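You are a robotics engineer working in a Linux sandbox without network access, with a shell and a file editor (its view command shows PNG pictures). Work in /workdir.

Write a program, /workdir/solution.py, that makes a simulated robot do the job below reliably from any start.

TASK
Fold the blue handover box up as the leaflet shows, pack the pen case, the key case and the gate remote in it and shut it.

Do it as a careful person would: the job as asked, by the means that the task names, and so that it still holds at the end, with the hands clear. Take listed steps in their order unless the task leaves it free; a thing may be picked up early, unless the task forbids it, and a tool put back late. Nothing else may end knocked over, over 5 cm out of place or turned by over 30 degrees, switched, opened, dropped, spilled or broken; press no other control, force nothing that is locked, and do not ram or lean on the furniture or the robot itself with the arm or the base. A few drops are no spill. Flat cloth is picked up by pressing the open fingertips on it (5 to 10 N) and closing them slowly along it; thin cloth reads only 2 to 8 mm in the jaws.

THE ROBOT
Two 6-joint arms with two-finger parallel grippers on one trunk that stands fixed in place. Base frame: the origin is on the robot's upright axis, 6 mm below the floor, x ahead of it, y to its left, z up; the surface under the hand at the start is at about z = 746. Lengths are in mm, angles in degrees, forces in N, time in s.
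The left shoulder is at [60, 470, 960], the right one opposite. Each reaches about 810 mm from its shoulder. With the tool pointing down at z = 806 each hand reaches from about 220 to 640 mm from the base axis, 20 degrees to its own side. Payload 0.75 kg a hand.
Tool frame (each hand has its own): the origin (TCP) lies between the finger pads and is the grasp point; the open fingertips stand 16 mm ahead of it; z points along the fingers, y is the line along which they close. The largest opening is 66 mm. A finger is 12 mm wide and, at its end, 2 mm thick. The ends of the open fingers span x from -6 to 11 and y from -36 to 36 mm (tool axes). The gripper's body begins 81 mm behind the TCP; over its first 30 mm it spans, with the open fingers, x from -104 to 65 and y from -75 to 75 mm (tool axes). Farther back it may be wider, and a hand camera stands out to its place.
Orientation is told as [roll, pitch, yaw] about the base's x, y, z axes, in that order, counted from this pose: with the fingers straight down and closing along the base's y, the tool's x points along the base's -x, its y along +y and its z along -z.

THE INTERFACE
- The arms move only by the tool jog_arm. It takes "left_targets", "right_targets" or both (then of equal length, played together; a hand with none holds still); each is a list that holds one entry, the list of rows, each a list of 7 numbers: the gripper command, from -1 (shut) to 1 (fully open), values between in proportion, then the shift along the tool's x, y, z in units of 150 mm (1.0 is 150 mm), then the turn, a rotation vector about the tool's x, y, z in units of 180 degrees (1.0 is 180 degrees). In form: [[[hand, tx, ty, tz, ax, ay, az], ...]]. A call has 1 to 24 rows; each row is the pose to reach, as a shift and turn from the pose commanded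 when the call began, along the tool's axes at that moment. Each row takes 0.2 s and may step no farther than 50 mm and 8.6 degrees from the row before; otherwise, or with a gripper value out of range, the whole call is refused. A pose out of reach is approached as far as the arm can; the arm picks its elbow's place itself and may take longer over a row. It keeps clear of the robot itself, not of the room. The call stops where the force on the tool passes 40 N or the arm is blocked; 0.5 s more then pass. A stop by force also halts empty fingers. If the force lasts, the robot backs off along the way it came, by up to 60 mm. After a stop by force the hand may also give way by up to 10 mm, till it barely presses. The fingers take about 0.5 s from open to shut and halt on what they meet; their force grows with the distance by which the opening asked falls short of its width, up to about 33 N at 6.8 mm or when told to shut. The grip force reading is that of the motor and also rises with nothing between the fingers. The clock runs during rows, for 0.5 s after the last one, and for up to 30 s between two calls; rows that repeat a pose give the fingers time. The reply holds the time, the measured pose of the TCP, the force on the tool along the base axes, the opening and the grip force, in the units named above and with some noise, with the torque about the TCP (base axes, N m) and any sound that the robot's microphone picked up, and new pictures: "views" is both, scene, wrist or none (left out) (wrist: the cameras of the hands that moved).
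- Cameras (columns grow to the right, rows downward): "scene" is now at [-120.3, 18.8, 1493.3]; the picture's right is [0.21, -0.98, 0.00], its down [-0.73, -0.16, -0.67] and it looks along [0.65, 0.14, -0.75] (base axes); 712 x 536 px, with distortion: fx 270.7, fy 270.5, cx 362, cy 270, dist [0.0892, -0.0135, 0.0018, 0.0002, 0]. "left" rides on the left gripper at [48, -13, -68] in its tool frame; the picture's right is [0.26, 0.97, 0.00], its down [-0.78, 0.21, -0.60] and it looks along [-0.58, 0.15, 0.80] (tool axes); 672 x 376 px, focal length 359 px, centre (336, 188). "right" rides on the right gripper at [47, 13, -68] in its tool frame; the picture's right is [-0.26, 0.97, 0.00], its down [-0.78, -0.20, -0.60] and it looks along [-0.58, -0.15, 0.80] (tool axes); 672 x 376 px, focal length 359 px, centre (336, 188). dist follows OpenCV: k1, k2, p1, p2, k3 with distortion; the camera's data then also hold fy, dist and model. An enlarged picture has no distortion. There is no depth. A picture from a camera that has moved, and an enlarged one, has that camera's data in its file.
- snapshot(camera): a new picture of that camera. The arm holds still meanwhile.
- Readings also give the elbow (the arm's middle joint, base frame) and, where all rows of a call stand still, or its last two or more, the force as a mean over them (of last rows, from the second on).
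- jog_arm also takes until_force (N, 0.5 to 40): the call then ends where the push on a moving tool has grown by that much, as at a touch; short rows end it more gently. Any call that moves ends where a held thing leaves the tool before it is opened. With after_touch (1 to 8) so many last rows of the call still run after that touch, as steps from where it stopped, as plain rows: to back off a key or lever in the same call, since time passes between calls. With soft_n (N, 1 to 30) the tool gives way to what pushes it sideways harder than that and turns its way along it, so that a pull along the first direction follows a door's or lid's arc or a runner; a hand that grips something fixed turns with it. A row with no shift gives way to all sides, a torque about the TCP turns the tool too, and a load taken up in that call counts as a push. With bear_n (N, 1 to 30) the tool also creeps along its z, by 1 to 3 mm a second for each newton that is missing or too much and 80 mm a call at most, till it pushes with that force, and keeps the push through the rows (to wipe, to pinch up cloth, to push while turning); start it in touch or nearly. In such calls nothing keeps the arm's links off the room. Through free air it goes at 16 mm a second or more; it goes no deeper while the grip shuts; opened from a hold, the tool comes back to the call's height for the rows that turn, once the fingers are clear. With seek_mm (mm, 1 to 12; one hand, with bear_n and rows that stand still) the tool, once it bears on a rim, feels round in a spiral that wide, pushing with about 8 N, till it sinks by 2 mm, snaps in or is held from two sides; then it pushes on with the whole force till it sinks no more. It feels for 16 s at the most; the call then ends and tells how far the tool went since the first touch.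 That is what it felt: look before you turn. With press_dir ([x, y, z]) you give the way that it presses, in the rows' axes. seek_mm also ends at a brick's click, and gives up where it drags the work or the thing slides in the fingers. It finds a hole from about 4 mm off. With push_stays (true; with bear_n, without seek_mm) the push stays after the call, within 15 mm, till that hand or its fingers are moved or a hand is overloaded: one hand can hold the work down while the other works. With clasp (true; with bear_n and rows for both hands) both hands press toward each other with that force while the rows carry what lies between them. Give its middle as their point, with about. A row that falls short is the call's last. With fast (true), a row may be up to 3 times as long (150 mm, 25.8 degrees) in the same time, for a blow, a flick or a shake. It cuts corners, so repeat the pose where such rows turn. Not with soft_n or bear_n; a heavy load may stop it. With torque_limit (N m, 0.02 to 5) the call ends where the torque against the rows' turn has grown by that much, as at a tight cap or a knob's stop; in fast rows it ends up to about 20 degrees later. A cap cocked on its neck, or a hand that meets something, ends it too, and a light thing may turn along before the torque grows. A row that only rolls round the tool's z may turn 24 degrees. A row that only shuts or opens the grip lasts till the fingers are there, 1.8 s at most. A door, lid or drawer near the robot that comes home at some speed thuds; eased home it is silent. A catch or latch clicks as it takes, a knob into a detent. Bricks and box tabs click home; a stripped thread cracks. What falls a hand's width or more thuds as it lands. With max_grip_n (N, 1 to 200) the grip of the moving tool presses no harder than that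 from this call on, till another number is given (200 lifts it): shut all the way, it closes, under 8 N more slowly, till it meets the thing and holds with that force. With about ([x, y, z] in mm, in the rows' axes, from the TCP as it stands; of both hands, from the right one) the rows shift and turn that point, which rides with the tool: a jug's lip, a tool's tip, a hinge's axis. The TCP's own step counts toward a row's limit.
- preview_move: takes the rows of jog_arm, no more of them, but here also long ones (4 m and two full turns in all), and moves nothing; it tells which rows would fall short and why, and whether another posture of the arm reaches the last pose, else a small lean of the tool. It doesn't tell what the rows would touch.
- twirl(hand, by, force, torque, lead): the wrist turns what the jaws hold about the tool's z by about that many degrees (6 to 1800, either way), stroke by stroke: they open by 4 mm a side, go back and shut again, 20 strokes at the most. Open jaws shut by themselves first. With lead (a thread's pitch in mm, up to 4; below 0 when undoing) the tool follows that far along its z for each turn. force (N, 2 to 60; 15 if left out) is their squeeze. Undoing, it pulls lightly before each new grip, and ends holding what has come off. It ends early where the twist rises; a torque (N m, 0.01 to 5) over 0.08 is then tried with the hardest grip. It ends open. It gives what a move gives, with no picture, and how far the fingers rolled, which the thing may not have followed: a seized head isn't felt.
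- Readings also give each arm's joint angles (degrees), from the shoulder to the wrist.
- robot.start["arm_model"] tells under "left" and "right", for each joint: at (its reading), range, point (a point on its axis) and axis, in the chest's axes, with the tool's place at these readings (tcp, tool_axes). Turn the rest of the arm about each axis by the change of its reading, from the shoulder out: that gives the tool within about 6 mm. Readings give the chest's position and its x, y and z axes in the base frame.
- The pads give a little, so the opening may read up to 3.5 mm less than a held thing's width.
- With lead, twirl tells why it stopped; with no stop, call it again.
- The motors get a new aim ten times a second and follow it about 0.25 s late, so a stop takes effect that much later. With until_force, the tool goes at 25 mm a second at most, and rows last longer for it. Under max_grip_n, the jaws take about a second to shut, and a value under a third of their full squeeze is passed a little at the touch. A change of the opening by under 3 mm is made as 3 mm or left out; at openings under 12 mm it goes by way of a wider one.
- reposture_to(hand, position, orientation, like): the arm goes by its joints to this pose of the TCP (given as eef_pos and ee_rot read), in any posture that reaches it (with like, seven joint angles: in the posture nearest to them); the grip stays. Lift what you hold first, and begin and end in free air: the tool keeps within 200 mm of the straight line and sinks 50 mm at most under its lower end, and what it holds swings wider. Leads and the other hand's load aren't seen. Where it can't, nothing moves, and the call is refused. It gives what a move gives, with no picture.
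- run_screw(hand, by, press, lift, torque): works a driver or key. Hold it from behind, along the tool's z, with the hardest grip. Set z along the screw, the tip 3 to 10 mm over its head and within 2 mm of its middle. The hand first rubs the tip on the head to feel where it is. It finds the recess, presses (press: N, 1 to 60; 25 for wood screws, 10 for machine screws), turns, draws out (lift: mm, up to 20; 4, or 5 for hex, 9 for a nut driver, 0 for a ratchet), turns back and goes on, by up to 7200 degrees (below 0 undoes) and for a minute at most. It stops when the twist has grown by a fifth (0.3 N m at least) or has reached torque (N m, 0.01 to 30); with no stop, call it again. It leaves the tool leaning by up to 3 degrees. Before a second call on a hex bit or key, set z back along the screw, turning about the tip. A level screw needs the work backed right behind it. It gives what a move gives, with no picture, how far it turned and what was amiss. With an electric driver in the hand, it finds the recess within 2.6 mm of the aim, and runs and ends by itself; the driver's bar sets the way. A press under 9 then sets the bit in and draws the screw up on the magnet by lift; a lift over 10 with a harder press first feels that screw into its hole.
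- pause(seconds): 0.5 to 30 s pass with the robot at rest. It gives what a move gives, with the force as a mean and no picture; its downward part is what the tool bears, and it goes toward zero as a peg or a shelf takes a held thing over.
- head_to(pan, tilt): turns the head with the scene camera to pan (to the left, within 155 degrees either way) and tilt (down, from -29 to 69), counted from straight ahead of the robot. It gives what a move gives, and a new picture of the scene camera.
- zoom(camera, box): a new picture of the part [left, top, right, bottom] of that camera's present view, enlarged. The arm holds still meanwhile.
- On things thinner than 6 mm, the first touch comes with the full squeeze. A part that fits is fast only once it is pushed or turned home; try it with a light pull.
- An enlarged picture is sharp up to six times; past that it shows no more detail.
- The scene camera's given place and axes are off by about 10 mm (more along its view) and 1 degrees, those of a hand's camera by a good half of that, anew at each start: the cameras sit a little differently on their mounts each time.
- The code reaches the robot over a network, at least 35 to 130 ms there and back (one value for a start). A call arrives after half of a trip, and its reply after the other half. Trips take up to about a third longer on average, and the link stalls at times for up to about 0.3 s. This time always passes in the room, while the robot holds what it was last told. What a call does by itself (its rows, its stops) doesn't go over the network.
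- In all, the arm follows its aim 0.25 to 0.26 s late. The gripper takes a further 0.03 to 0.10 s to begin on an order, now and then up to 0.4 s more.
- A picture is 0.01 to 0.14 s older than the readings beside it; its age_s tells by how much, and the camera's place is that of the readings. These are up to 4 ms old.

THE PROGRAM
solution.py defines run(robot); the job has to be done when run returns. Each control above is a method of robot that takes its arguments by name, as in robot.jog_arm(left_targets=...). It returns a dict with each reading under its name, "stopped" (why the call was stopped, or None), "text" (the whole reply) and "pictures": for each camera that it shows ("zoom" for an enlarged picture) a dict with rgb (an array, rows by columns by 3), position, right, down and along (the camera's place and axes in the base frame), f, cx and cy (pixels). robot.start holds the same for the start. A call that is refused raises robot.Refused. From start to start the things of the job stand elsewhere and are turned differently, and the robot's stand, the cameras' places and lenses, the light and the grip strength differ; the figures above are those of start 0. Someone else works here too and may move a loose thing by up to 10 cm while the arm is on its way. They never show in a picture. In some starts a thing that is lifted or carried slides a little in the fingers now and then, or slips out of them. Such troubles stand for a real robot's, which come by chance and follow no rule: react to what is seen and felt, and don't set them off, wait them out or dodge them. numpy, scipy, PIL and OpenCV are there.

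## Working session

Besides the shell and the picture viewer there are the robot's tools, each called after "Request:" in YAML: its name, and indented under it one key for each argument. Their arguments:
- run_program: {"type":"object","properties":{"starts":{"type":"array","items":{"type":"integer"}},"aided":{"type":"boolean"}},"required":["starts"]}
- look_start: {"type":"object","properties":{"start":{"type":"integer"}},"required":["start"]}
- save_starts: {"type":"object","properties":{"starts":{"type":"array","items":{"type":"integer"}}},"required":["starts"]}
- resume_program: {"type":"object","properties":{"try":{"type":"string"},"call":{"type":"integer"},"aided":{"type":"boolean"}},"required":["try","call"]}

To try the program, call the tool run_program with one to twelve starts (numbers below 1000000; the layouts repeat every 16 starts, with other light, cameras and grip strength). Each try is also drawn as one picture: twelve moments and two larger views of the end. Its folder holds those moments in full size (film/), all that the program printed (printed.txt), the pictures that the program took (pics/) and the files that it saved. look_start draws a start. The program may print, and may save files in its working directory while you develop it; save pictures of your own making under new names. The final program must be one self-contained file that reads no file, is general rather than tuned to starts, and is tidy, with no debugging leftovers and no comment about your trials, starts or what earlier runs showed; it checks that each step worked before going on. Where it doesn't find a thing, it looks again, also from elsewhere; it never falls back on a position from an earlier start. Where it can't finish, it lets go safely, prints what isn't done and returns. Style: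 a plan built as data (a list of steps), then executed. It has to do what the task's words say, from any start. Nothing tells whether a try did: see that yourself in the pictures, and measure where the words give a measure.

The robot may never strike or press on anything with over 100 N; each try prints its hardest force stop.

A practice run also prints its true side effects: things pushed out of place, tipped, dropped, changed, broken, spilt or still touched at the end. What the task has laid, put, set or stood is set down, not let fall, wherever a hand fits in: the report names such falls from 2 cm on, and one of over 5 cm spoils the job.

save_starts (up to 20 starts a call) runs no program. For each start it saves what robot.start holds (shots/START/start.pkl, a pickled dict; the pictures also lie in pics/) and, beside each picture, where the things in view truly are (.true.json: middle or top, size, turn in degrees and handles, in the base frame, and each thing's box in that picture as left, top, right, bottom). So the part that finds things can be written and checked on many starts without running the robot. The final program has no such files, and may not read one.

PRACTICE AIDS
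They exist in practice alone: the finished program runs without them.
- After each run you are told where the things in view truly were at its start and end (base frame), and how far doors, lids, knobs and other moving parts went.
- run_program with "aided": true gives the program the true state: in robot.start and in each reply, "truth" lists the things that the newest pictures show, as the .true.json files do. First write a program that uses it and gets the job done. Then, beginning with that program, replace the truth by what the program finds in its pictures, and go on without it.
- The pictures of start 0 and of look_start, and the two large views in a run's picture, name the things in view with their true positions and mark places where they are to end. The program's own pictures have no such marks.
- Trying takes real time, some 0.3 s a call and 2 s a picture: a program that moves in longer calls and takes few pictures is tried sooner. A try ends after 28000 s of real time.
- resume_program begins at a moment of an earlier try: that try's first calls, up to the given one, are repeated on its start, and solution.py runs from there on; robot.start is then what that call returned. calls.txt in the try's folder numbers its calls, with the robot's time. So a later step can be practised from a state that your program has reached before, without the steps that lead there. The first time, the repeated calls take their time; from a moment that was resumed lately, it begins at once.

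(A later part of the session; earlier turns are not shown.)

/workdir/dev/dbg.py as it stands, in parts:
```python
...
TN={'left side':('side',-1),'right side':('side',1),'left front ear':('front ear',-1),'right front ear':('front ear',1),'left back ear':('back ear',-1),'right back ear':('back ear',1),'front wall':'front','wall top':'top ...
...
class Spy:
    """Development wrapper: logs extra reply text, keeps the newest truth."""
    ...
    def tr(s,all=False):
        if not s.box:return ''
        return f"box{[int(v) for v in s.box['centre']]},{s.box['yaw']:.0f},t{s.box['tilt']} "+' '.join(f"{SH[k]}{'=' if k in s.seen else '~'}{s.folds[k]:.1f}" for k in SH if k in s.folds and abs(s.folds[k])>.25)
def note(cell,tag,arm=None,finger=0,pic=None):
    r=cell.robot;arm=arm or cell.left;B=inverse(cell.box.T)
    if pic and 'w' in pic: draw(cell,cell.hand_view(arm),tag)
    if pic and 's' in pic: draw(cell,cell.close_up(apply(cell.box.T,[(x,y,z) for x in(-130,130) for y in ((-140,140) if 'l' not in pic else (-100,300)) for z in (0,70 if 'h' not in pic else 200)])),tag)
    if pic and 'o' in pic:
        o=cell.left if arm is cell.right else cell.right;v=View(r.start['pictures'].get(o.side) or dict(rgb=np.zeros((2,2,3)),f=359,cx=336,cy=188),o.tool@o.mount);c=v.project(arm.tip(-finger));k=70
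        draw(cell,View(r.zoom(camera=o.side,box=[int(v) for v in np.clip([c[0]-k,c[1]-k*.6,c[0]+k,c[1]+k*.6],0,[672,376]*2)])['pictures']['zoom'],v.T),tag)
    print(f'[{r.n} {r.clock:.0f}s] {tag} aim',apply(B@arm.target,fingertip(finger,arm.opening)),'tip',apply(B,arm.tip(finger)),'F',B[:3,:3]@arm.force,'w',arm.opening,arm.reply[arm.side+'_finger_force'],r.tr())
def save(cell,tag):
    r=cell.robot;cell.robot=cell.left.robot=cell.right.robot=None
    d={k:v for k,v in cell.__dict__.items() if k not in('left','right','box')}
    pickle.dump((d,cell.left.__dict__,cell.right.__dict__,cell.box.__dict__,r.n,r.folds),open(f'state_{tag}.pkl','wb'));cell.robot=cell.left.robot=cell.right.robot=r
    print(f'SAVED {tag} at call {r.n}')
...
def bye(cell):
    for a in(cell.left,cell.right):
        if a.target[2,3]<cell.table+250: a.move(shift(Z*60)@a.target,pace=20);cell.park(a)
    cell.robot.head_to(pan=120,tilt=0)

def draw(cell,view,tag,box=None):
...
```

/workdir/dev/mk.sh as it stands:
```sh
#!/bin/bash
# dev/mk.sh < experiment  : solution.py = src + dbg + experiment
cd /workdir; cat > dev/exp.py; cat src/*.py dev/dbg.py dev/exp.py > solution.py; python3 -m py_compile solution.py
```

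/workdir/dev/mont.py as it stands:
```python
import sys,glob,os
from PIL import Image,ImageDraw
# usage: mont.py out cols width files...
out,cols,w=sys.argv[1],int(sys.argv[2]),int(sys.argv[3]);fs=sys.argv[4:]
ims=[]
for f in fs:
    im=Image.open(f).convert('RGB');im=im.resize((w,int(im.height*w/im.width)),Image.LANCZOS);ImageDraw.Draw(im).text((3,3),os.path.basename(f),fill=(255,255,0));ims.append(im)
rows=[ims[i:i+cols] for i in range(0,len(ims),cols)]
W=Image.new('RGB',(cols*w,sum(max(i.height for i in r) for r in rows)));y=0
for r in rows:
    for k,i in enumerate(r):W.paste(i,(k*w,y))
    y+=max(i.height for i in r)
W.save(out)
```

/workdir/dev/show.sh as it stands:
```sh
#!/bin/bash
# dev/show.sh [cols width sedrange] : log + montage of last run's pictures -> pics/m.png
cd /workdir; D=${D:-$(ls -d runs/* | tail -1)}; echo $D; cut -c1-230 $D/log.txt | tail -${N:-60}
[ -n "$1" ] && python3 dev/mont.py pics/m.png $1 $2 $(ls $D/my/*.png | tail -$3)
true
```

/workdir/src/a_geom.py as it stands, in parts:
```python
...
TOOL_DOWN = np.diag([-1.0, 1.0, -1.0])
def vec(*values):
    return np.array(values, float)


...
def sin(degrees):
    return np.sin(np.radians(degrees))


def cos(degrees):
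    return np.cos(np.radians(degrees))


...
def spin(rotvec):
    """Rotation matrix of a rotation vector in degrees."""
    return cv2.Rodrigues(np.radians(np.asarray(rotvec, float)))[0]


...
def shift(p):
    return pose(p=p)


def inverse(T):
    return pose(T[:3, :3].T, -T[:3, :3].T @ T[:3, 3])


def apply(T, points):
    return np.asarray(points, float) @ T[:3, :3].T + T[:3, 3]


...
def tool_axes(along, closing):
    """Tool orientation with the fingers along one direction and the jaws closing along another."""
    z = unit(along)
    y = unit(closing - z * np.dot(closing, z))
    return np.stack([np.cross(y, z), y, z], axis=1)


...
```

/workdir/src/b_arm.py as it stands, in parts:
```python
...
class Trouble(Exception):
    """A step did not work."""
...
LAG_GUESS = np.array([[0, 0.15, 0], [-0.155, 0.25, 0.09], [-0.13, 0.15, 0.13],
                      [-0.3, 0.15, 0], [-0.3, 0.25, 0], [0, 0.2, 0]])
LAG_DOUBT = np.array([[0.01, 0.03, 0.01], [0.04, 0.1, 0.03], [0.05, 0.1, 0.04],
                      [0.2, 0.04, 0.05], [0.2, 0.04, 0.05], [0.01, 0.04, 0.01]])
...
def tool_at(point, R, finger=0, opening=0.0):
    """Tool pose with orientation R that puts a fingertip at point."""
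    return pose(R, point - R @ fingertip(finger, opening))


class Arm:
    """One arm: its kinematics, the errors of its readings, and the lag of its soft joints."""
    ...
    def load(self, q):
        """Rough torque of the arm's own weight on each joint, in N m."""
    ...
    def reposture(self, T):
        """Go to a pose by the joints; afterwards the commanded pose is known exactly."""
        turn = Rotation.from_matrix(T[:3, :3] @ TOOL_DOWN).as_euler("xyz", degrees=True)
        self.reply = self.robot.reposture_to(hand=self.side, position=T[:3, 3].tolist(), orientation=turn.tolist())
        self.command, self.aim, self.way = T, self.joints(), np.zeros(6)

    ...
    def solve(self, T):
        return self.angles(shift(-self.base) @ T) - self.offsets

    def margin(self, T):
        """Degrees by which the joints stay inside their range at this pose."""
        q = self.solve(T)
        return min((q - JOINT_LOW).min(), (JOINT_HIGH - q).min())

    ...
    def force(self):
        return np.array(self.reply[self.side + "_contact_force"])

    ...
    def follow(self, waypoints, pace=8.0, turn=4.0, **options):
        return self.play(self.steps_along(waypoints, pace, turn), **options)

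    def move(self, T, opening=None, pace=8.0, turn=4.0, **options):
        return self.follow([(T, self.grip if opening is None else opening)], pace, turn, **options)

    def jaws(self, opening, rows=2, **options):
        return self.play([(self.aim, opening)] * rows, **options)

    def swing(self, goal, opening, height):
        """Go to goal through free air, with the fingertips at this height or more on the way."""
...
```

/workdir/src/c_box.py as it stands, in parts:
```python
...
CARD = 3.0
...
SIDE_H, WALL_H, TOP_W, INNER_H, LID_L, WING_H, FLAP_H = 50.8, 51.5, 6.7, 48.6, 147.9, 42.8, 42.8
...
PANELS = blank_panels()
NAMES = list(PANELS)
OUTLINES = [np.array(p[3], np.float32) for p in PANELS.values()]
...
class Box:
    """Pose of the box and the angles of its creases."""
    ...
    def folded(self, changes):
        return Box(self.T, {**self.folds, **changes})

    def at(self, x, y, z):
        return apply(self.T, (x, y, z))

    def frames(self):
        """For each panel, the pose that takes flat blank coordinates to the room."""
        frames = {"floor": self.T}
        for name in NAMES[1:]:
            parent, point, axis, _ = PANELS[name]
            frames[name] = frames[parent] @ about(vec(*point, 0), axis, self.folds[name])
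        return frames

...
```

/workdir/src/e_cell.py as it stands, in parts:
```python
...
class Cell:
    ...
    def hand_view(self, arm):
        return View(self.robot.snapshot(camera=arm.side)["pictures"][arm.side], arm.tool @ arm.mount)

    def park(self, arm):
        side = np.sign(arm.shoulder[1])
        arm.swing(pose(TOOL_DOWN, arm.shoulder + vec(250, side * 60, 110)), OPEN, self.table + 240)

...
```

```bash
cd /workdir
bash dev/mk.sh <<'E'
def run(robot):
    robot=Spy(robot);cell=load(robot,'021_start0/state_three.pkl');a,b=cell.left,cell.right
    cell.box.T=shift((-2,-3,0))@cell.box.T
    def P(x,z,th,w): return tool_at(cell.box.at(x,0,z),cell.box.T[:3,:3]@tool_axes(vec(sin(th),0,-cos(th)),X),1,w)
    def see(t): draw(cell,cell.hand_view(b),t);note(cell,t,a,1)
    bear=lambda n:dict(bear_n=n,push_stays=True,press_dir=(a.command[:3,:3].T@-Z).tolist())
    x=-48
    a.move(P(x,60,0,66),66);a.move(P(x,10,0,66));a.move(P(x,1,0,66),pace=1.5);see('down')
    a.follow([(P(x,1,t,w),w) for t,w in np.linspace((0,66),(-50,48),13)[1:]],turn=5,**bear(14));see('roll')
    for w0,w1 in ((48,28),(28,18),(18,12),(12,4)):
        a.follow([(P(x,1,-50,w),w) for w in np.linspace(w0,w1,6)[1:]],turn=5,**bear(14));see(f'w {w1}')
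    a.follow([(P(x,1,t,w),w) for t,w in [(-50,20),(-50,40),(-40,50),(-30,58),(-20,64),(-10,66),(0,66)]],turn=5,pace=4,**bear(6));see('back')
    a.move(shift(Z*70)@a.target);a.reposture(a.command);see('up');save(cell,'four')
    # push the side back out with the back of the outer finger
    x=-62
    a.move(P(x,70,0,10),10);a.move(P(x,10,0,10));a.move(P(x,1,0,10),pace=1.5)
    for tw in ((-25,45),(-20,66)):
        a.follow([(P(x,1,t,w),w) for t,w in np.linspace((0,10),tw,13)[1:]],turn=5,**bear(14));see('out')
        a.follow([(P(x,1,t,w),w) for t,w in np.linspace(tw,(0,10),13)[1:]],turn=5,**bear(14));see('in')
    bye(cell)
E
```

```text
(no output)
```

Request:
resume_program:
  try: "021_start0"
  call: 101
  aided: true

```text
start 0: the program crashed; ended at 184 s after 4 calls; force stops 0; side effects: keybox is still touched; picture: runs/022_start0/film.png
truly, at the start (base frame, mm): blue handover box middle [463.0, 194.0, 748.0], turned -6.0 degrees; pen case middle [538.0, -149.0, 761.0], turned -81.0 degrees; blue handover box inside top [464.0, 196.0, 749.0], turned -6.0 degrees; key case middle [408.0, -139.0, 761.0], turned -78.0 degrees; gate remote middle [477.0, -176.0, 760.0], turned -90.0 degrees; blue handover box left front ear middle [333.0, 103.0, 748.0], turned to -0.0 degrees (shut 90.0, open 0.0); blue handover box left side middle [344.0, 207.0, 748.0], turned to 0.0 degrees (shut 90.0, open 0.0); handover goods tray middle [475.0, -156.0, 751.0], turned -83.0 degrees; blue handover box front wall middle [452.0, 90.0, 748.0], turned to -0.0 degrees (shut 90.0, open 0.0); blue handover box wall top middle [449.0, 61.0, 748.0], turned to -0.0 degrees (shut 90.0, open 0.0); blue handover box left back ear middle [356.0,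 311.0, 748.0], turned to 0.0 degrees (shut 90.0, open 0.0); blue handover box inner wall middle [446.0, 33.0, 748.0], turned to -0.0 degrees (shut 90.0, open 0.0); blue handover box back wall middle [475.0, 298.0, 748.0], turned to -0.0 degrees (shut 90.0, open 0.0); blue handover box right front ear middle [571.0, 77.0, 748.0], turned to -0.0 degrees (shut 90.0, open 0.0); blue handover box right side middle [582.0, 181.0, 748.0], turned to 0.0 degrees (shut 90.0, open 0.0); blue handover box left lid wing middle [377.0, 412.0, 748.0], turned to 0.0 degrees (shut 90.0, open 0.0)
truly, at the end (base frame, mm): blue handover box middle [469.0, 186.0, 748.0], turned -6.0 degrees; pen case middle [538.0, -149.0, 761.0], turned -81.0 degrees; blue handover box inside top [469.0, 187.0, 749.0], turned -6.0 degrees; gate remote middle [477.0, -176.0, 760.0], turned -90.0 degrees; blue handover box left side middle [367.0, 197.0, 772.0], turned to 70.3 degrees (shut 90.0, open 0.0); blue handover box left front ear middle [355.0, 93.0, 772.0], turned to -1.0 degrees (shut 90.0, open 0.0); blue handover box left back ear middle [378.0, 301.0, 772.0], turned to -1.0 degrees (shut 90.0, open 0.0); blue handover box front wall middle [458.0, 82.0, 748.0], turned to 0.2 degrees (shut 90.0, open 0.0); blue handover box back wall middle [481.0, 290.0, 748.0], turned to 0.0 degrees (shut 90.0, open 0.0); blue handover box inner wall middle [451.0, 25.0, 748.0], turned to -0.0 degrees (shut 90.0, open 0.0); blue handover box wall top middle [454.0, 53.0, 748.0], turned to -0.0 degrees (shut 90.0, open 0.0); blue handover box right side middle [588.0, 172.0, 748.0], turned to 0.5 degrees (shut 90.0, open 0.0); blue handover box left lid wing middle [384.0, 404.0, 748.0], turned to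 0.0 degrees (shut 90.0, open 0.0); handover goods tray middle [475.0, -156.0, 751.0], turned -83.0 degrees; blue handover box lid middle [492.0, 389.0, 748.0], turned to -0.0 degrees (shut 90.0, open 0.0); blue handover box right front ear middle [576.0, 68.0, 748.0], turned to 0.5 degrees (shut 90.0, open 0.0)
truly, parts that move: blue handover box left front ear turns from 90 (shut) to 0 (open) degrees: -0 at the start, -3.2 to -0 on the way, -1 at the end; blue handover box left side turns from 90 (shut) to 0 (open) degrees: 0 at the start, 0 to 136.3 on the way, 70.3 at the end; blue handover box front wall turns from 90 (shut) to 0 (open) degrees: -0 at the start, -0 to 0.2 on the way, 0.2 at the end; blue handover box wall top turns from 90 (shut) to 0 (open) degrees: -0 at the start, -0 to -0 on the way, -0 at the end; blue handover box left back ear turns from 90 (shut) to 0 (open) degrees: 0 at the start, -3.2 to 0 on the way, -1 at the end; blue handover box inner wall turns from 90 (shut) to 0 (open) degrees: -0 at the start, -0 to -0 on the way, -0 at the end; blue handover box back wall turns from 90 (shut) to 0 (open) degrees: -0 at the start, -0 to -0 on the way, 0 at the end; blue handover box right front ear turns from 90 (shut) to 0 (open) degrees: -0 at the start, -0 to 0.5 on the way, 0.5 at the end
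Traceback (most recent call last):
  File "solution.py", line 762, in run
    a.follow([(P(x,1,t,w),w) for t,w in np.linspace((0,66),(-50,48),13)[1:]],turn=5,**bear(14));see('roll')
    ~~~~~~~~^^^^^^^^^^^^^^^^^^^^^^^^^^^^^^^^^^^^^^^^^^^^^^^^^^^^^^^^^^^^^^^^^^^^^^^^^^^^^^^^^^^
  File "solution.py", line 276, in follow
    return self.play(self.steps_along(waypoints, pace, turn), **options)
                     ~~~~~~~~~~~~~~~~^^^^^^^^^^^^^^^^^^^^^^^
  File "solution.py", line 244, in steps_along
    raise Trouble(f"the {self.side} arm cannot reach its next pose")
<run_path>.Trouble: the left arm cannot reach its next pose
```

```bash
cd /workdir && dev/show.sh 4 400 12
```

```text
runs/022_start0
[105 184s] down aim [-48.1   0.    1. ] tip [-49.5   1.6   2.5] F [-1.6  1.6  8.1] w 65.7 0.0 box[469, 186, 748],-6,t0 L=70.3 R=0.5 LF=-1.0 RF=0.5 LB=-1.0
```

```bash
cd /workdir && cat > dev/off.py <<'E'
# offline helpers: exec(open('/workdir/dev/off.py').read())
import glob,pickle,json,types,sys,time
exec(''.join(open(f).read() for f in sorted(glob.glob('/workdir/src/*.py')))+open('/workdir/dev/dbg.py').read())
def fake(n):
    r=types.SimpleNamespace(start=pickle.load(open(f'/workdir/shots/{n}/start.pkl','rb')),n=0,folds={});return r
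def truth(n):
    d={}
    for f in glob.glob(f'/workdir/shots/{n}/pics/*.true.json'):
        j=json.load(open(f))
        for t in (j if isinstance(j,list) else j['things']):d[t['name']]=t
    return d
E
python3 - <<'E'
exec(open('/workdir/dev/off.py').read())
r=fake(0);print(r.start['arm_model']['left']['range']);a=Arm(r,'left');print(a.shoulder,a.upper,a.fore,a.hand,a.crook)
for z in (742,800,900):
  print('z',z,': r: radial lean range (+ = fingers point away), max tangential lean')
  for rr in range(250,800,50):
    p=vec(a.shoulder[0]+rr,a.shoulder[1],z)
    ok=[l for l in range(-70,91,2) if a.margin(tool_at(p,spin(-Y*l)@TOOL_DOWN))>0]
    tg=[l for l in range(0,91,2) if a.margin(tool_at(p,spin(X*l)@TOOL_DOWN))>0]
    print(rr,(ok[0],ok[-1]) if ok else None,tg[-1] if tg else None,end=' | ')
  print()
E
```

```text
[[-175.0, 175.0], [-104.0, 70.0], [0.0, 0.0], [2.0, 178.0], [-175.0, 175.0], [-105.0, 126.0], [-175.0, 175.0]]
[ 60. 470. 960.] 305.7982014335597 300.0266154860265 199.82164547415778 11.229074517803586
z 742 : r: radial lean range (+ = fingers point away), max tangential lean
250 (-70, 6) 90 | 300 (-70, 10) 90 | 350 (-60, 14) 88 | 400 (-48, 18) 82 | 450 (-34, 22) 74 | 500 (-22, 26) 62 | 550 (-8, 30) 42 | 600 (4, 34) None | 650 (18, 40) None | 700 (36, 46) None | 750 None None | 
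z 800 : r: radial lean range (+ = fingers point away), max tangential lean
250 (-70, 18) 90 | 300 (-70, 20) 90 | 350 (-64, 22) 90 | 400 (-52, 24) 90 | 450 (-40, 28) 88 | 500 (-24, 30) 76 | 550 (-10, 34) 54 | 600 (2, 38) None | 650 (16, 42) None | 700 (30, 48) None | 750 (50, 54) None | 
z 900 : r: radial lean range (+ = fingers point away), max tangential lean
250 (-70, 42) 90 | 300 (-62, 38) 90 | 350 (-54, 38) 90 | 400 (-44, 38) 90 | 450 (-34, 38) 90 | 500 (-22, 40) 90 | 550 (-6, 44) 74 | 600 (8, 46) None | 650 (20, 50) None | 700 (34, 54) None | 750 (48, 60) None | 
```

```bash
cd /workdir
cat >> dev/dbg.py <<'E'
def experiment(f):
    def run(robot):
        robot=Spy(robot)
        try: f(robot)
        except Exception:
            import traceback;print(traceback.format_exc()[-700:])
        robot.head_to(pan=120,tilt=0)
    return run
E
bash dev/mk.sh <<'E'
@experiment
def run(robot):
    cell=load(robot,'021_start0/state_three.pkl');a,b=cell.left,cell.right
    cell.box.T=shift((-2,-3,0))@cell.box.T
    def P(x,z,th,w): return tool_at(cell.box.at(x,20,z),cell.box.T[:3,:3]@tool_axes(vec(sin(th),0,-cos(th)),X),1,w)
    def see(t): draw(cell,cell.hand_view(b),t);note(cell,t,a,1)
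    bear=lambda n:dict(bear_n=n,push_stays=True,press_dir=(a.command[:3,:3].T@-Z).tolist())
    x=-48;ro=-42
    a.move(P(x,70,0,66),66);a.move(P(x,10,0,66));a.move(P(x,1,0,66),pace=1.5);see('down')
    a.follow([(P(x,1,t,w),w) for t,w in np.linspace((0,66),(ro,52),13)[1:]],turn=5,**bear(14));see('roll')
    for w0,w1 in ((52,32),(32,20),(20,12),(12,4)):
        a.follow([(P(x,1,ro,w),w) for w in np.linspace(w0,w1,6)[1:]],turn=5,**bear(14));see(f'w {w1}')
    a.follow([(P(x,1,t,w),w) for t,w in [(ro,20),(ro,40),(-40,50),(-30,58),(-20,64),(-10,66),(0,66)]],turn=5,pace=4,**bear(6));see('back')
    a.move(shift(Z*70)@a.target);a.reposture(a.command);see('up');save(cell,'four')
    # push the side back out with the back of the outer finger
    x=-62
    a.move(P(x,70,0,10),10);a.move(P(x,10,0,10));a.move(P(x,1,0,10),pace=1.5)
    for tw in ((-25,45),(-20,66)):
        a.follow([(P(x,1,t,w),w) for t,w in np.linspace((0,10),tw,13)[1:]],turn=5,**bear(14));see('out')
        a.follow([(P(x,1,t,w),w) for t,w in np.linspace(tw,(0,10),13)[1:]],turn=5,**bear(14));see('in')
    bye(cell)
E
```

```text
(no output)
```

Request:
resume_program:
  try: "021_start0"
  call: 101
  aided: true

```text
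start 0: the program ran to its end; ended at 240 s after 38 calls; force stops 0; side effects: none; picture: runs/023_start0/film.png
truly, at the start (base frame, mm): blue handover box middle [463.0, 194.0, 748.0], turned -6.0 degrees; pen case middle [538.0, -149.0, 761.0], turned -81.0 degrees; blue handover box inside top [464.0, 196.0, 749.0], turned -6.0 degrees; key case middle [408.0, -139.0, 761.0], turned -78.0 degrees; gate remote middle [477.0, -176.0, 760.0], turned -90.0 degrees; blue handover box left front ear middle [333.0, 103.0, 748.0], turned to -0.0 degrees (shut 90.0, open 0.0); blue handover box left side middle [344.0, 207.0, 748.0], turned to 0.0 degrees (shut 90.0, open 0.0); handover goods tray middle [475.0, -156.0, 751.0], turned -83.0 degrees; blue handover box front wall middle [452.0, 90.0, 748.0], turned to -0.0 degrees (shut 90.0, open 0.0); blue handover box wall top middle [449.0, 61.0, 748.0], turned to -0.0 degrees (shut 90.0, open 0.0); blue handover box left back ear middle [356.0, 311.0, 748.0], turned to 0.0 degrees (shut 90.0, open 0.0); blue handover box inner wall middle [446.0, 33.0, 748.0], turned to -0.0 degrees (shut 90.0, open 0.0); blue handover box back wall middle [475.0, 298.0, 748.0], turned to -0.0 degrees (shut 90.0, open 0.0); blue handover box right front ear middle [571.0, 77.0, 748.0], turned to -0.0 degrees (shut 90.0, open 0.0); blue handover box right side middle [582.0, 181.0, 748.0], turned to 0.0 degrees (shut 90.0, open 0.0); blue handover box left lid wing middle [377.0, 412.0, 748.0], turned to 0.0 degrees (shut 90.0, open 0.0)
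truly, at the end (base frame, mm): blue handover box middle [462.0, 180.0, 748.0], turned -7.0 degrees; blue handover box inside top [462.0, 182.0, 750.0], turned -7.0 degrees; gate remote middle [477.0, -176.0, 760.0], turned -90.0 degrees; blue handover box left side middle [357.0, 192.0, 771.0], turned to 62.9 degrees (shut 90.0, open 0.0)
truly, parts that move: blue handover box left front ear turns from 90 (shut) to 0 (open) degrees: -0 at the start, -20.3 to -0 on the way, -3.8 at the end; blue handover box left side turns from 90 (shut) to 0 (open) degrees: 0 at the start, 0 to 145.4 on the way, 62.9 at the end; blue handover box front wall turns from 90 (shut) to 0 (open) degrees: -0 at the start, -0 to 0.2 on the way, 0 at the end; blue handover box wall top turns from 90 (shut) to 0 (open) degrees: -0 at the start, -0 to -0 on the way, -0 at the end; blue handover box left back ear turns from 90 (shut) to 0 (open) degrees: 0 at the start, -20.6 to 0 on the way, -3.9 at the end; blue handover box inner wall turns from 90 (shut) to 0 (open) degrees: -0 at the start, -0 to -0 on the way, -0 at the end; blue handover box back wall turns from 90 (shut) to 0 (open) degrees: -0 at the start, -0 to 0.1 on the way, -0 at the end; blue handover box right front ear turns from 90 (shut) to 0 (open) degrees: -0 at the start, -0 to 0.5 on the way, 0.4 at the end
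```

```bash
cd /workdir && dev/show.sh 4 400 12
```

```text
runs/023_start0
[105 184s] down aim [-48.1  20.    1. ] tip [-49.7  21.1   2.5] F [-2.3  0.6  7.3] w 65.7 0.1 box[469, 186, 748],-6,t0 L=70.3 R=0.5 LF=-1.0 RF=0.5 LB=-1.0
[107 187s] roll aim [-48.7  20.    1.6] tip [-45.4  18.5   3.6] F [-5.7  3.  17.8] w 50.2 0.1 box[473, 183, 748],-6,t0 L=108.3 R=0.5 LF=-1.0 RF=0.5 LB=-1.0
[109 189s] w 32 aim [-48.9  20.    1.8] tip [-50.2  18.6   3.6] F [-7.1  3.3 16.9] w 29.7 0.1 box[473, 183, 748],-6,t0 L=129.4 R=0.5 LF=-1.0 RF=0.5 LB=-1.0
[111 191s] w 20 aim [-47.6  20.    0.6] tip [-50.6  18.    4. ] F [-12.1   6.   15.7] w 21.1 6.5 box[475, 183, 748],-6,t0 L=140.0 R=0.5 LF=-10.4 RF=0.4 LB=-10.4
[113 193s] w 12 aim [-47.1  20.    0.2] tip [-51.5  17.3   6.9] F [-6.5  2.2 17.8] w 14.5 8.5 box[478, 181, 748],-6,t0 L=144.3 R=0.5 LF=-17.0 RF=0.4 LB=-17.2
[115 195s] w 4 aim [-46.7  20.   -0.2] tip [-51.   15.9  11.4] F [-13.    4.4  17.1] w 7.6 8.0 box[484, 180, 748],-6,t0 L=145.4 R=0.5 LF=-20.3 RF=0.4 LB=-20.6
[117 199s] back aim [-48.1  20.    1. ] tip [-46.7  17.    2.5] F [ 1.4 -1.5  9. ] w 65.7 0.1 box[486, 180, 748],-6,t0 L=83.8 R=0.5 LF=-6.5 RF=0.4 LB=-6.5
[120 203s] up aim [-48.   17.5  72.8] tip [-48.   17.5  72.8] F [-0.9 -0.3 -3.8] w 66.0 0.0 box[486, 180, 748],-6,t0 L=83.8 R=0.5 LF=-6.5 RF=0.4 LB=-6.5
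SAVED four at call 120
[125 211s] out aim [-62.5  20.    1.2] tip [-51.9  19.7   3. ] F [ 0.2  1.2 14.5] w 43.9 0.0 box[482, 180, 748],-6,t0 L=49.5 R=0.5 LF=-3.9 RF=0.4 LB=-4.0
[127 214s] in aim [-61.5  20.    1. ] tip [-57.4  19.4   2.6] F [-2.6  2.1 17.3] w 10.9 2.3 box[476, 179, 748],-6,t0 L=66.8 R=0.5 LF=-3.9 RF=0.4 LB=-4.0
[129 218s] out aim [-62.1  20.    1.1] tip [-47.7  18.7   3. ] F [ 3.5  0.4 13.8] w 65.7 0.0 box[473, 179, 748],-6,t0 L=40.4 R=0.4 LF=-3.3 RF=0.4 LB=-3.4
[131 221s] in aim [-61.4  20.    1. ] tip [-58.7  19.2   2.4] F [-1.5  1.8 18. ] w 11.2 1.9 box[462, 180, 748],-7,t0 L=62.9 R=0.4 LF=-3.8 RF=0.4 LB=-3.9
```

```bash
cd /workdir && bash dev/mk.sh <<'E'
@experiment
def run(robot):
    cell=load(robot,'020_start0/state_two.pkl');a,b=cell.left,cell.right
    cell.box.T=shift((7.5,-4.5,0))@cell.box.T
    def P(x,z,th,w): return tool_at(cell.box.at(x,0,z),cell.box.T[:3,:3]@tool_axes(vec(sin(th),0,-cos(th)),X),1,w)
    def see(t): draw(cell,cell.hand_view(b),t);note(cell,t,a,1)
    bear=lambda n:dict(bear_n=n,push_stays=True,press_dir=(a.command[:3,:3].T@-Z).tolist())
    a.move(P(-90,50,0,66));a.move(P(-90,10,0,66));a.move(P(-90,1,0,50),50,pace=1.5);see('down')
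    for th,t in ((0,0),(0,10),(0,30),(0,30),(-25,0),(-25,10),(-25,30),(-42,0),(-42,10),(-42,30)):
        a.follow([(P(-92,1,0,w),w) for w in np.linspace(50,0,7)[1:]],**bear(10))
        if th:a.follow([(P(-92,1,t,0),0) for t in np.linspace(0,th,7)[1:]],turn=7.5,**bear(10))
        if t:robot.pause(seconds=t)
        see(f'held {t}')
        a.follow([(P(-92,1,t,ww),ww) for t,ww in np.linspace((th,0),(0,50),8)[1:]],turn=7.5,**bear(6));see('back')
    bye(cell)
E
```

```text
(no output)
```

Request:
resume_program:
  try: "020_start0"
  call: 73
  aided: true

```text
start 0: the program ran to its end; ended at 377 s after 65 calls; force stops 0; side effects: none; picture: runs/024_start0/film.png
truly, at the start (base frame, mm): blue handover box middle [463.0, 194.0, 748.0], turned -6.0 degrees; pen case middle [538.0, -149.0, 761.0], turned -81.0 degrees; blue handover box inside top [464.0, 196.0, 749.0], turned -6.0 degrees; key case middle [408.0, -139.0, 761.0], turned -78.0 degrees; gate remote middle [477.0, -176.0, 760.0], turned -90.0 degrees; blue handover box left front ear middle [333.0, 103.0, 748.0], turned to -0.0 degrees (shut 90.0, open 0.0); blue handover box left side middle [344.0, 207.0, 748.0], turned to 0.0 degrees (shut 90.0, open 0.0); handover goods tray middle [475.0, -156.0, 751.0], turned -83.0 degrees; blue handover box front wall middle [452.0, 90.0, 748.0], turned to -0.0 degrees (shut 90.0, open 0.0); blue handover box wall top middle [449.0, 61.0, 748.0], turned to -0.0 degrees (shut 90.0, open 0.0); blue handover box left back ear middle [356.0, 311.0, 748.0], turned to 0.0 degrees (shut 90.0, open 0.0); blue handover box inner wall middle [446.0, 33.0, 748.0], turned to -0.0 degrees (shut 90.0, open 0.0); blue handover box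 back wall middle [475.0, 298.0, 748.0], turned to -0.0 degrees (shut 90.0, open 0.0); blue handover box right front ear middle [571.0, 77.0, 748.0], turned to -0.0 degrees (shut 90.0, open 0.0); blue handover box right side middle [582.0, 181.0, 748.0], turned to 0.0 degrees (shut 90.0, open 0.0); blue handover box left lid wing middle [377.0, 412.0, 748.0], turned to 0.0 degrees (shut 90.0, open 0.0)
truly, at the end (base frame, mm): blue handover box middle [478.0, 186.0, 748.0], turned -7.0 degrees; gate remote middle [477.0, -176.0, 760.0], turned -90.0 degrees; blue handover box left side middle [378.0, 198.0, 773.0], turned to 73.4 degrees (shut 90.0, open 0.0)
truly, parts that move: blue handover box left front ear turns from 90 (shut) to 0 (open) degrees: -0 at the start, -0 to -0 on the way, 0 at the end; blue handover box left side turns from 90 (shut) to 0 (open) degrees: 0 at the start, 0 to 124.4 on the way, 73.4 at the end; blue handover box front wall turns from 90 (shut) to 0 (open) degrees: -0 at the start, -0 to 0.1 on the way, 0 at the end; blue handover box wall top turns from 90 (shut) to 0 (open) degrees: -0 at the start, -0 to -0 on the way, -0 at the end; blue handover box left back ear turns from 90 (shut) to 0 (open) degrees: 0 at the start, 0 to 0 on the way, 0 at the end; blue handover box inner wall turns from 90 (shut) to 0 (open) degrees: -0 at the start, -0 to -0 on the way, -0 at the end; blue handover box back wall turns from 90 (shut) to 0 (open) degrees: -0 at the start, -0 to -0 on the way, -0 at the end; blue handover box right front ear turns from 90 (shut) to 0 (open) degrees: -0 at the start, -0 to 0.1 on the way, 0.1 at the end
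```

```bash
cd /workdir && dev/show.sh | sed 's/aim.*F \[/F [/'
```

```text
runs/024_start0
[77 147s] down F [-3.8  1.7  0.7] w 48.8 0.1 box[471, 189, 748],-6,t0 L=28.3
[79 149s] held 0 F [-8.5  3.  11.7] w 33.7 4.4 box[491, 183, 748],-6,t0 L=44.2
[81 151s] back F [ 6.9 -2.5  6.2] w 50.2 2.0 box[482, 187, 748],-6,t0 L=28.7
[84 164s] held 10 F [-3.5  1.4  5.4] w 30.4 4.2 box[482, 187, 748],-7,t0 L=82.5
[86 166s] back F [ 7.6 -1.8  7.1] w 50.2 2.3 box[482, 189, 748],-7,t0 L=46.6
[89 198s] held 30 F [-4.1 -0.4  5.3] w 24.1 1.9 box[480, 188, 748],-7,t0 L=84.1
[91 200s] back F [ 6.9 -2.6  7.1] w 50.8 1.7 box[482, 190, 748],-6,t0 L=48.4
[94 233s] held 30 F [-2.2  2.1  4.3] w 22.1 1.7 box[480, 188, 748],-7,t0 L=87.6
[96 235s] back F [ 6.9 -2.   7.4] w 50.5 1.5 box[482, 190, 748],-6,t0 L=50.2
[99 240s] held 0 F [-2.4  1.4 11.5] w 2.6 13.2 box[480, 188, 748],-7,t0 L=107.4
[101 242s] back F [ 5.4 -2.   2.4] w 50.5 0.8 box[478, 189, 748],-7,t0 L=56.3
[105 257s] held 10 F [-1.6  1.2 11.1] w 2.6 11.5 box[479, 186, 748],-7,t0 L=108.0
[107 259s] back F [ 4.9 -2.6  1.7] w 49.8 0.7 box[478, 188, 748],-7,t0 L=63.1
[111 294s] held 30 F [-1.9  1.8 13.1] w 2.6 14.0 box[481, 184, 748],-7,t0 L=109.2
[113 296s] back F [ 5.3 -1.8  4.3] w 50.2 1.4 box[480, 186, 748],-7,t0 L=63.9
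[116 301s] held 0 F [-6.1  3.1 18. ] w 11.6 15.0 box[483, 183, 748],-7,t0 L=113.4
[118 303s] back F [ 4.4 -3.5  3.6] w 50.8 0.7 box[481, 186, 748],-6,t0 L=65.0
[122 318s] held 10 F [-7.7  1.5 13.9] w 7.3 30.6 box[484, 183, 748],-6,t0 L=122.9
[124 320s] back F [ 5.5 -3.5  4.3] w 50.2 1.5 box[482, 185, 748],-6,t0 L=71.8
[128 355s] held 30 F [-1.8  0.2 16.9] w 9.9 14.7 box[483, 183, 748],-7,t0 L=124.4
[130 357s] back F [ 5.3 -2.6  3.3] w 50.2 1.0 box[482, 185, 748],-7,t0 L=73.5
```

```bash
cd /workdir
cat >> dev/dbg.py <<'E'
def true_box(things,folds):
    """Box from truth (pivots and centre), in the true base frame."""
    b=things['blue handover box'];P=[(None,vec(0,0,0),b['centre'])]
    for t in things.values():
        k=TN.get(t['name'][18:])
        if k in('front','back','top','inner','lid','flap') or k and k[0]=='side':P.append((PANELS[k][0],vec(*PANELS[k][1],0),t['pivot']))
        if k:P.append((k,vec(*(OUTLINES[NAMES.index(k)].min(0)+OUTLINES[NAMES.index(k)].max(0))/2,0),t['centre']))
    mk=lambda x:Box(pose(spin(Z*x[3]),x[:3])).folded(folds)
    def f(x):
        F=mk(x).frames();return np.concatenate([apply(F[k or 'floor'],p)-q for k,p,q in P]+[[x[3]-b['yaw']]])
    return mk(least_squares(f,[*b['centre'],b['yaw']],loss='soft_l1',f_scale=.5).x)
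def sync(cell,show=True):
    r=cell.robot;r.things={};r.snapshot(camera='scene');tb=true_box(r.things,r.folds)
    if not hasattr(cell,'W'):cell.W=cell.box.T@inverse(tb.T)
    T=cell.W@tb.T;T[2,3]=cell.box.T[2,3];cell.box=Box(T,tb.folds)
    if show:print(f'[{r.n}] sync',r.tr())
def seeo(cell,arm,tag,finger=0):
    draw(cell,cell.hand_view(cell.left if arm is cell.right else cell.right),tag);note(cell,tag,arm,finger)
E
cat > src/f_fold.py <<'E'


# ---------------------------------------------------------------- folding

class Stance:
    """A way to hold the hand over a crease, with the jaws across it.

    The frame has x from the crease toward its parent panel, y along the crease and z up."""

    def __init__(self, frame, pitch=0.0, inner=1):
        self.frame, self.pitch, self.inner = frame, pitch, inner

    def pose(self, x, z, roll, opening, y=0.0):
        """Tool pose with the inner fingertip at x, z and the hand rolled over toward the parent panel."""
        R = spin(Y * roll) @ spin(X * self.pitch) @ tool_axes(-Z, X * self.inner)
        low_corner = 5 * R[:, 0] * np.sign(np.round(R[2, 0], 2))
        return self.frame @ tool_at(vec(x, y, z) + low_corner, R, self.inner, opening)

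    def path(self, *keys):
        """Waypoints through keys of (x, z, roll, opening), close enough to follow in straight lines."""
        points = []
        for a, b in zip(keys, keys[1:]):
            count = 1 + int(np.abs(np.subtract(b, a)).max() / 3.01)
            points += [(self.pose(*key), key[3]) for key in np.linspace(a, b, count + 1)[1:]]
        return points

    def tip(self, arm):
        return apply(inverse(self.frame), arm.tip(self.inner))


def crease_frame(box, name, along=0.0):
    """Frame on the inner face of the parent panel at this panel's crease."""
    parent, point, axis, _ = PANELS[name]
    return box.frames()[parent] @ pose(np.stack([np.cross(axis, Z), axis, Z], axis=1), vec(*point, CARD / 2) + np.abs(axis) * along)


def bearing(arm, newtons):
    return dict(bear_n=newtons, push_stays=True, press_dir=(-arm.command[2, :3]).tolist())


def lift_off(arm, height, opening=None):
    """Rise from a press, and bring the commanded pose back in step with the robot's."""
    arm.move(shift(Z * height) @ arm.target, opening, pace=10)
    arm.reposture(arm.command)


def pinch_up(cell, arm, stance, length, roll):
    """Press the parent panel with one finger, pinch the flat panel's edge with the other and roll it up."""
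    x, wide = 8.0, length + 12
    arm.swing(stance.pose(x, 10, -2.3, wide), wide, cell.table + 90)
    arm.move(stance.pose(x, -0.5, -2.3, wide), pace=1.5)
    arm.move(stance.pose(x, -2, -2.3, wide - 4), wide - 4)
    arm.jaws(length - 15, rows=3, max_grip_n=10, **bearing(arm, 14))
    note(cell, 'pinched', arm, stance.inner)  #DEV
    held = arm.opening
    arm.follow([(T, arm.grip) for T, _ in stance.path((x, -2, -2.3, held), (x - 2, -2, roll, length - 2))], **bearing(arm, 14))
    arm.reply = arm.robot.pause(seconds=4)
    note(cell, 'rolled', arm, stance.inner, 'w')  #DEV
    if arm.opening < length - 10:
        raise Trouble("the panel's edge slipped off the finger")
    arm.follow(stance.path((x - 2, -2, roll, length - 2), (x - 2, -2, roll - 6, length + 5), (x - 2, -2, 0, length + 5)),
               max_grip_n=200, **bearing(arm, 6))
    note(cell, 'back', arm, stance.inner, 'w')  #DEV


def crease_over(cell, arm, stance, roll):
    """With the inner fingertip in the crease, shut the jaws on the raised panel and bend it past upright."""
    arm.follow(stance.path((6, -2, 0, arm.grip), (3, -2, 0, 0)), **bearing(arm, 12))
    note(cell, 'shut', arm, stance.inner, 'w')  #DEV
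    arm.follow(stance.path((3, -2, 0, 0), (3, -2, roll, 0)), **bearing(arm, 8))
    arm.reply = arm.robot.pause(seconds=9)
    note(cell, 'over', arm, stance.inner, 'w')  #DEV
    arm.follow(stance.path((3, -2, roll, 0), (3, -2, 0, 0), (12, -2, -6, 22)), **bearing(arm, 3))
    lift_off(arm, 75)
E
bash dev/mk.sh <<'E'
@experiment
def run(robot):
    cell=load(robot,'010_start0/state_cal.pkl');a,b=cell.left,cell.right
    for m in(a,b): m.lag=LAG_GUESS.copy();m.lag_cov=np.array([np.diag(d**2) for d in LAG_DOUBT])
    sync(cell)
    for s in (1,-1):
        st=max((Stance(crease_frame(cell.box,('side',s),40),p,i) for p in (0,) for i in(1,-1)),key=lambda st:min(a.margin(st.pose(8,0,r,w)) for r in range(0,48,5) for w in(0,60)))
        print(st.inner,[a.solve(st.pose(8,0,r,w)) for r,w in((0,60),(25,0),(47,0))])
        pinch_up(cell,a,st,SIDE_H,50);crease_over(cell,a,st,46);sync(cell)
    cell.park(a);sync(cell);note(cell,'end',a,0,'s');save(cell,'sides')
E
```

```text
(no output)
```

Request:
resume_program:
  try: "010_start0"
  call: 40
  aided: true

```text
start 0: the program ran to its end; ended at 110 s after 10 calls; force stops 0; side effects: keybox right side is still touched; picture: runs/025_start0/film.png
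truly, at the start (base frame, mm): blue handover box middle [463.0, 194.0, 748.0], turned -6.0 degrees; pen case middle [538.0, -149.0, 761.0], turned -81.0 degrees; blue handover box inside top [464.0, 196.0, 749.0], turned -6.0 degrees; key case middle [408.0, -139.0, 761.0], turned -78.0 degrees; gate remote middle [477.0, -176.0, 760.0], turned -90.0 degrees; blue handover box left front ear middle [333.0, 103.0, 748.0], turned to -0.0 degrees (shut 90.0, open 0.0); blue handover box left side middle [344.0, 207.0, 748.0], turned to 0.0 degrees (shut 90.0, open 0.0); handover goods tray middle [475.0, -156.0, 751.0], turned -83.0 degrees; blue handover box front wall middle [452.0, 90.0, 748.0], turned to -0.0 degrees (shut 90.0, open 0.0); blue handover box wall top middle [449.0, 61.0, 748.0], turned to -0.0 degrees (shut 90.0, open 0.0); blue handover box left back ear middle [356.0, 311.0, 748.0], turned to 0.0 degrees (shut 90.0, open 0.0); blue handover box inner wall middle [446.0, 33.0, 748.0], turned to -0.0 degrees (shut 90.0, open 0.0); blue handover box back wall middle [475.0, 298.0, 748.0], turned to -0.0 degrees (shut 90.0, open 0.0); blue handover box right front ear middle [571.0, 77.0, 748.0], turned to -0.0 degrees (shut 90.0, open 0.0); blue handover box right side middle [582.0, 181.0, 748.0], turned to 0.0 degrees (shut 90.0, open 0.0); blue handover box left lid wing middle [377.0, 412.0, 748.0], turned to 0.0 degrees (shut 90.0, open 0.0)
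truly, at the end (base frame, mm): blue handover box middle [472.0, 189.0, 748.0], turned -6.0 degrees; gate remote middle [477.0, -176.0, 760.0], turned -90.0 degrees; blue handover box right side middle [591.0, 175.0, 748.0], turned to -0.0 degrees (shut 90.0, open 0.0); blue handover box right front ear middle [579.0, 71.0, 748.0], turned to 0.0 degrees (shut 90.0, open 0.0); handover box leaflet middle [829.0, 181.0, 879.0], turned -79.0 degrees; handover goods tray middle [475.0, -156.0, 751.0], turned -83.0 degrees
truly, parts that move: blue handover box left front ear turns from 90 (shut) to 0 (open) degrees: -0 at the start, -0 to -0 on the way, -0 at the end; blue handover box left side turns from 90 (shut) to 0 (open) degrees: 0 at the start, 0 to 0 on the way, 0 at the end; blue handover box front wall turns from 90 (shut) to 0 (open) degrees: -0 at the start, -0 to -0 on the way, 0 at the end; blue handover box wall top turns from 90 (shut) to 0 (open) degrees: -0 at the start, -0 to -0 on the way, 0 at the end; blue handover box left back ear turns from 90 (shut) to 0 (open) degrees: 0 at the start, 0 to 0 on the way, 0 at the end; blue handover box inner wall turns from 90 (shut) to 0 (open) degrees: -0 at the start, -0 to -0 on the way, 0 at the end; blue handover box back wall turns from 90 (shut) to 0 (open) degrees: -0 at the start, -0 to -0 on the way, 0 at the end; blue handover box right front ear turns from 90 (shut) to 0 (open) degrees: -0 at the start, -0 to -0 on the way, 0 at the end
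```

```bash
cd /workdir && dev/show.sh 3 500 9
```

```text
runs/025_start0
[41] sync box[463, 194, 748],-6,t0 
-1 [array([-25.3,  61.9,  44.5,  -1.3,  74.1,  69.8]), array([-30.2,  41.8,  89.9,  21.2,  27.5,  46.6]), array([-34.1,  41.3, 105.1, 113.5,  22.9, -47.5])]
[46 99s] pinched aim [96.7 40.  -0.9] tip [101.9  37.    3.1] F [-9.3  3.8 10.1] w 37.3 0.1 box[460, 193, 748],-6,t0 
[49 108s] rolled aim [92.6 40.   4.9] tip [111.9  33.1   2.9] F [-4.4  1.1 22.5] w 34.6 0.0 box[472, 188, 748],-6,t0 
Traceback (most recent call last):
  File "solution.py", line 831, in run
    try: f(robot)
         ~^^^^^^^
  File "solution.py", line 862, in run
    pinch_up(cell,a,st,SIDE_H,50);crease_over(cell,a,st,46);sync(cell)
    ~~~~~~~~^^^^^^^^^^^^^^^^^^^^^
  File "solution.py", line 748, in pinch_up
    raise Trouble("the panel's edge slipped off the finger")
<run_path>.Trouble: the panel's edge slipped off the finger
```

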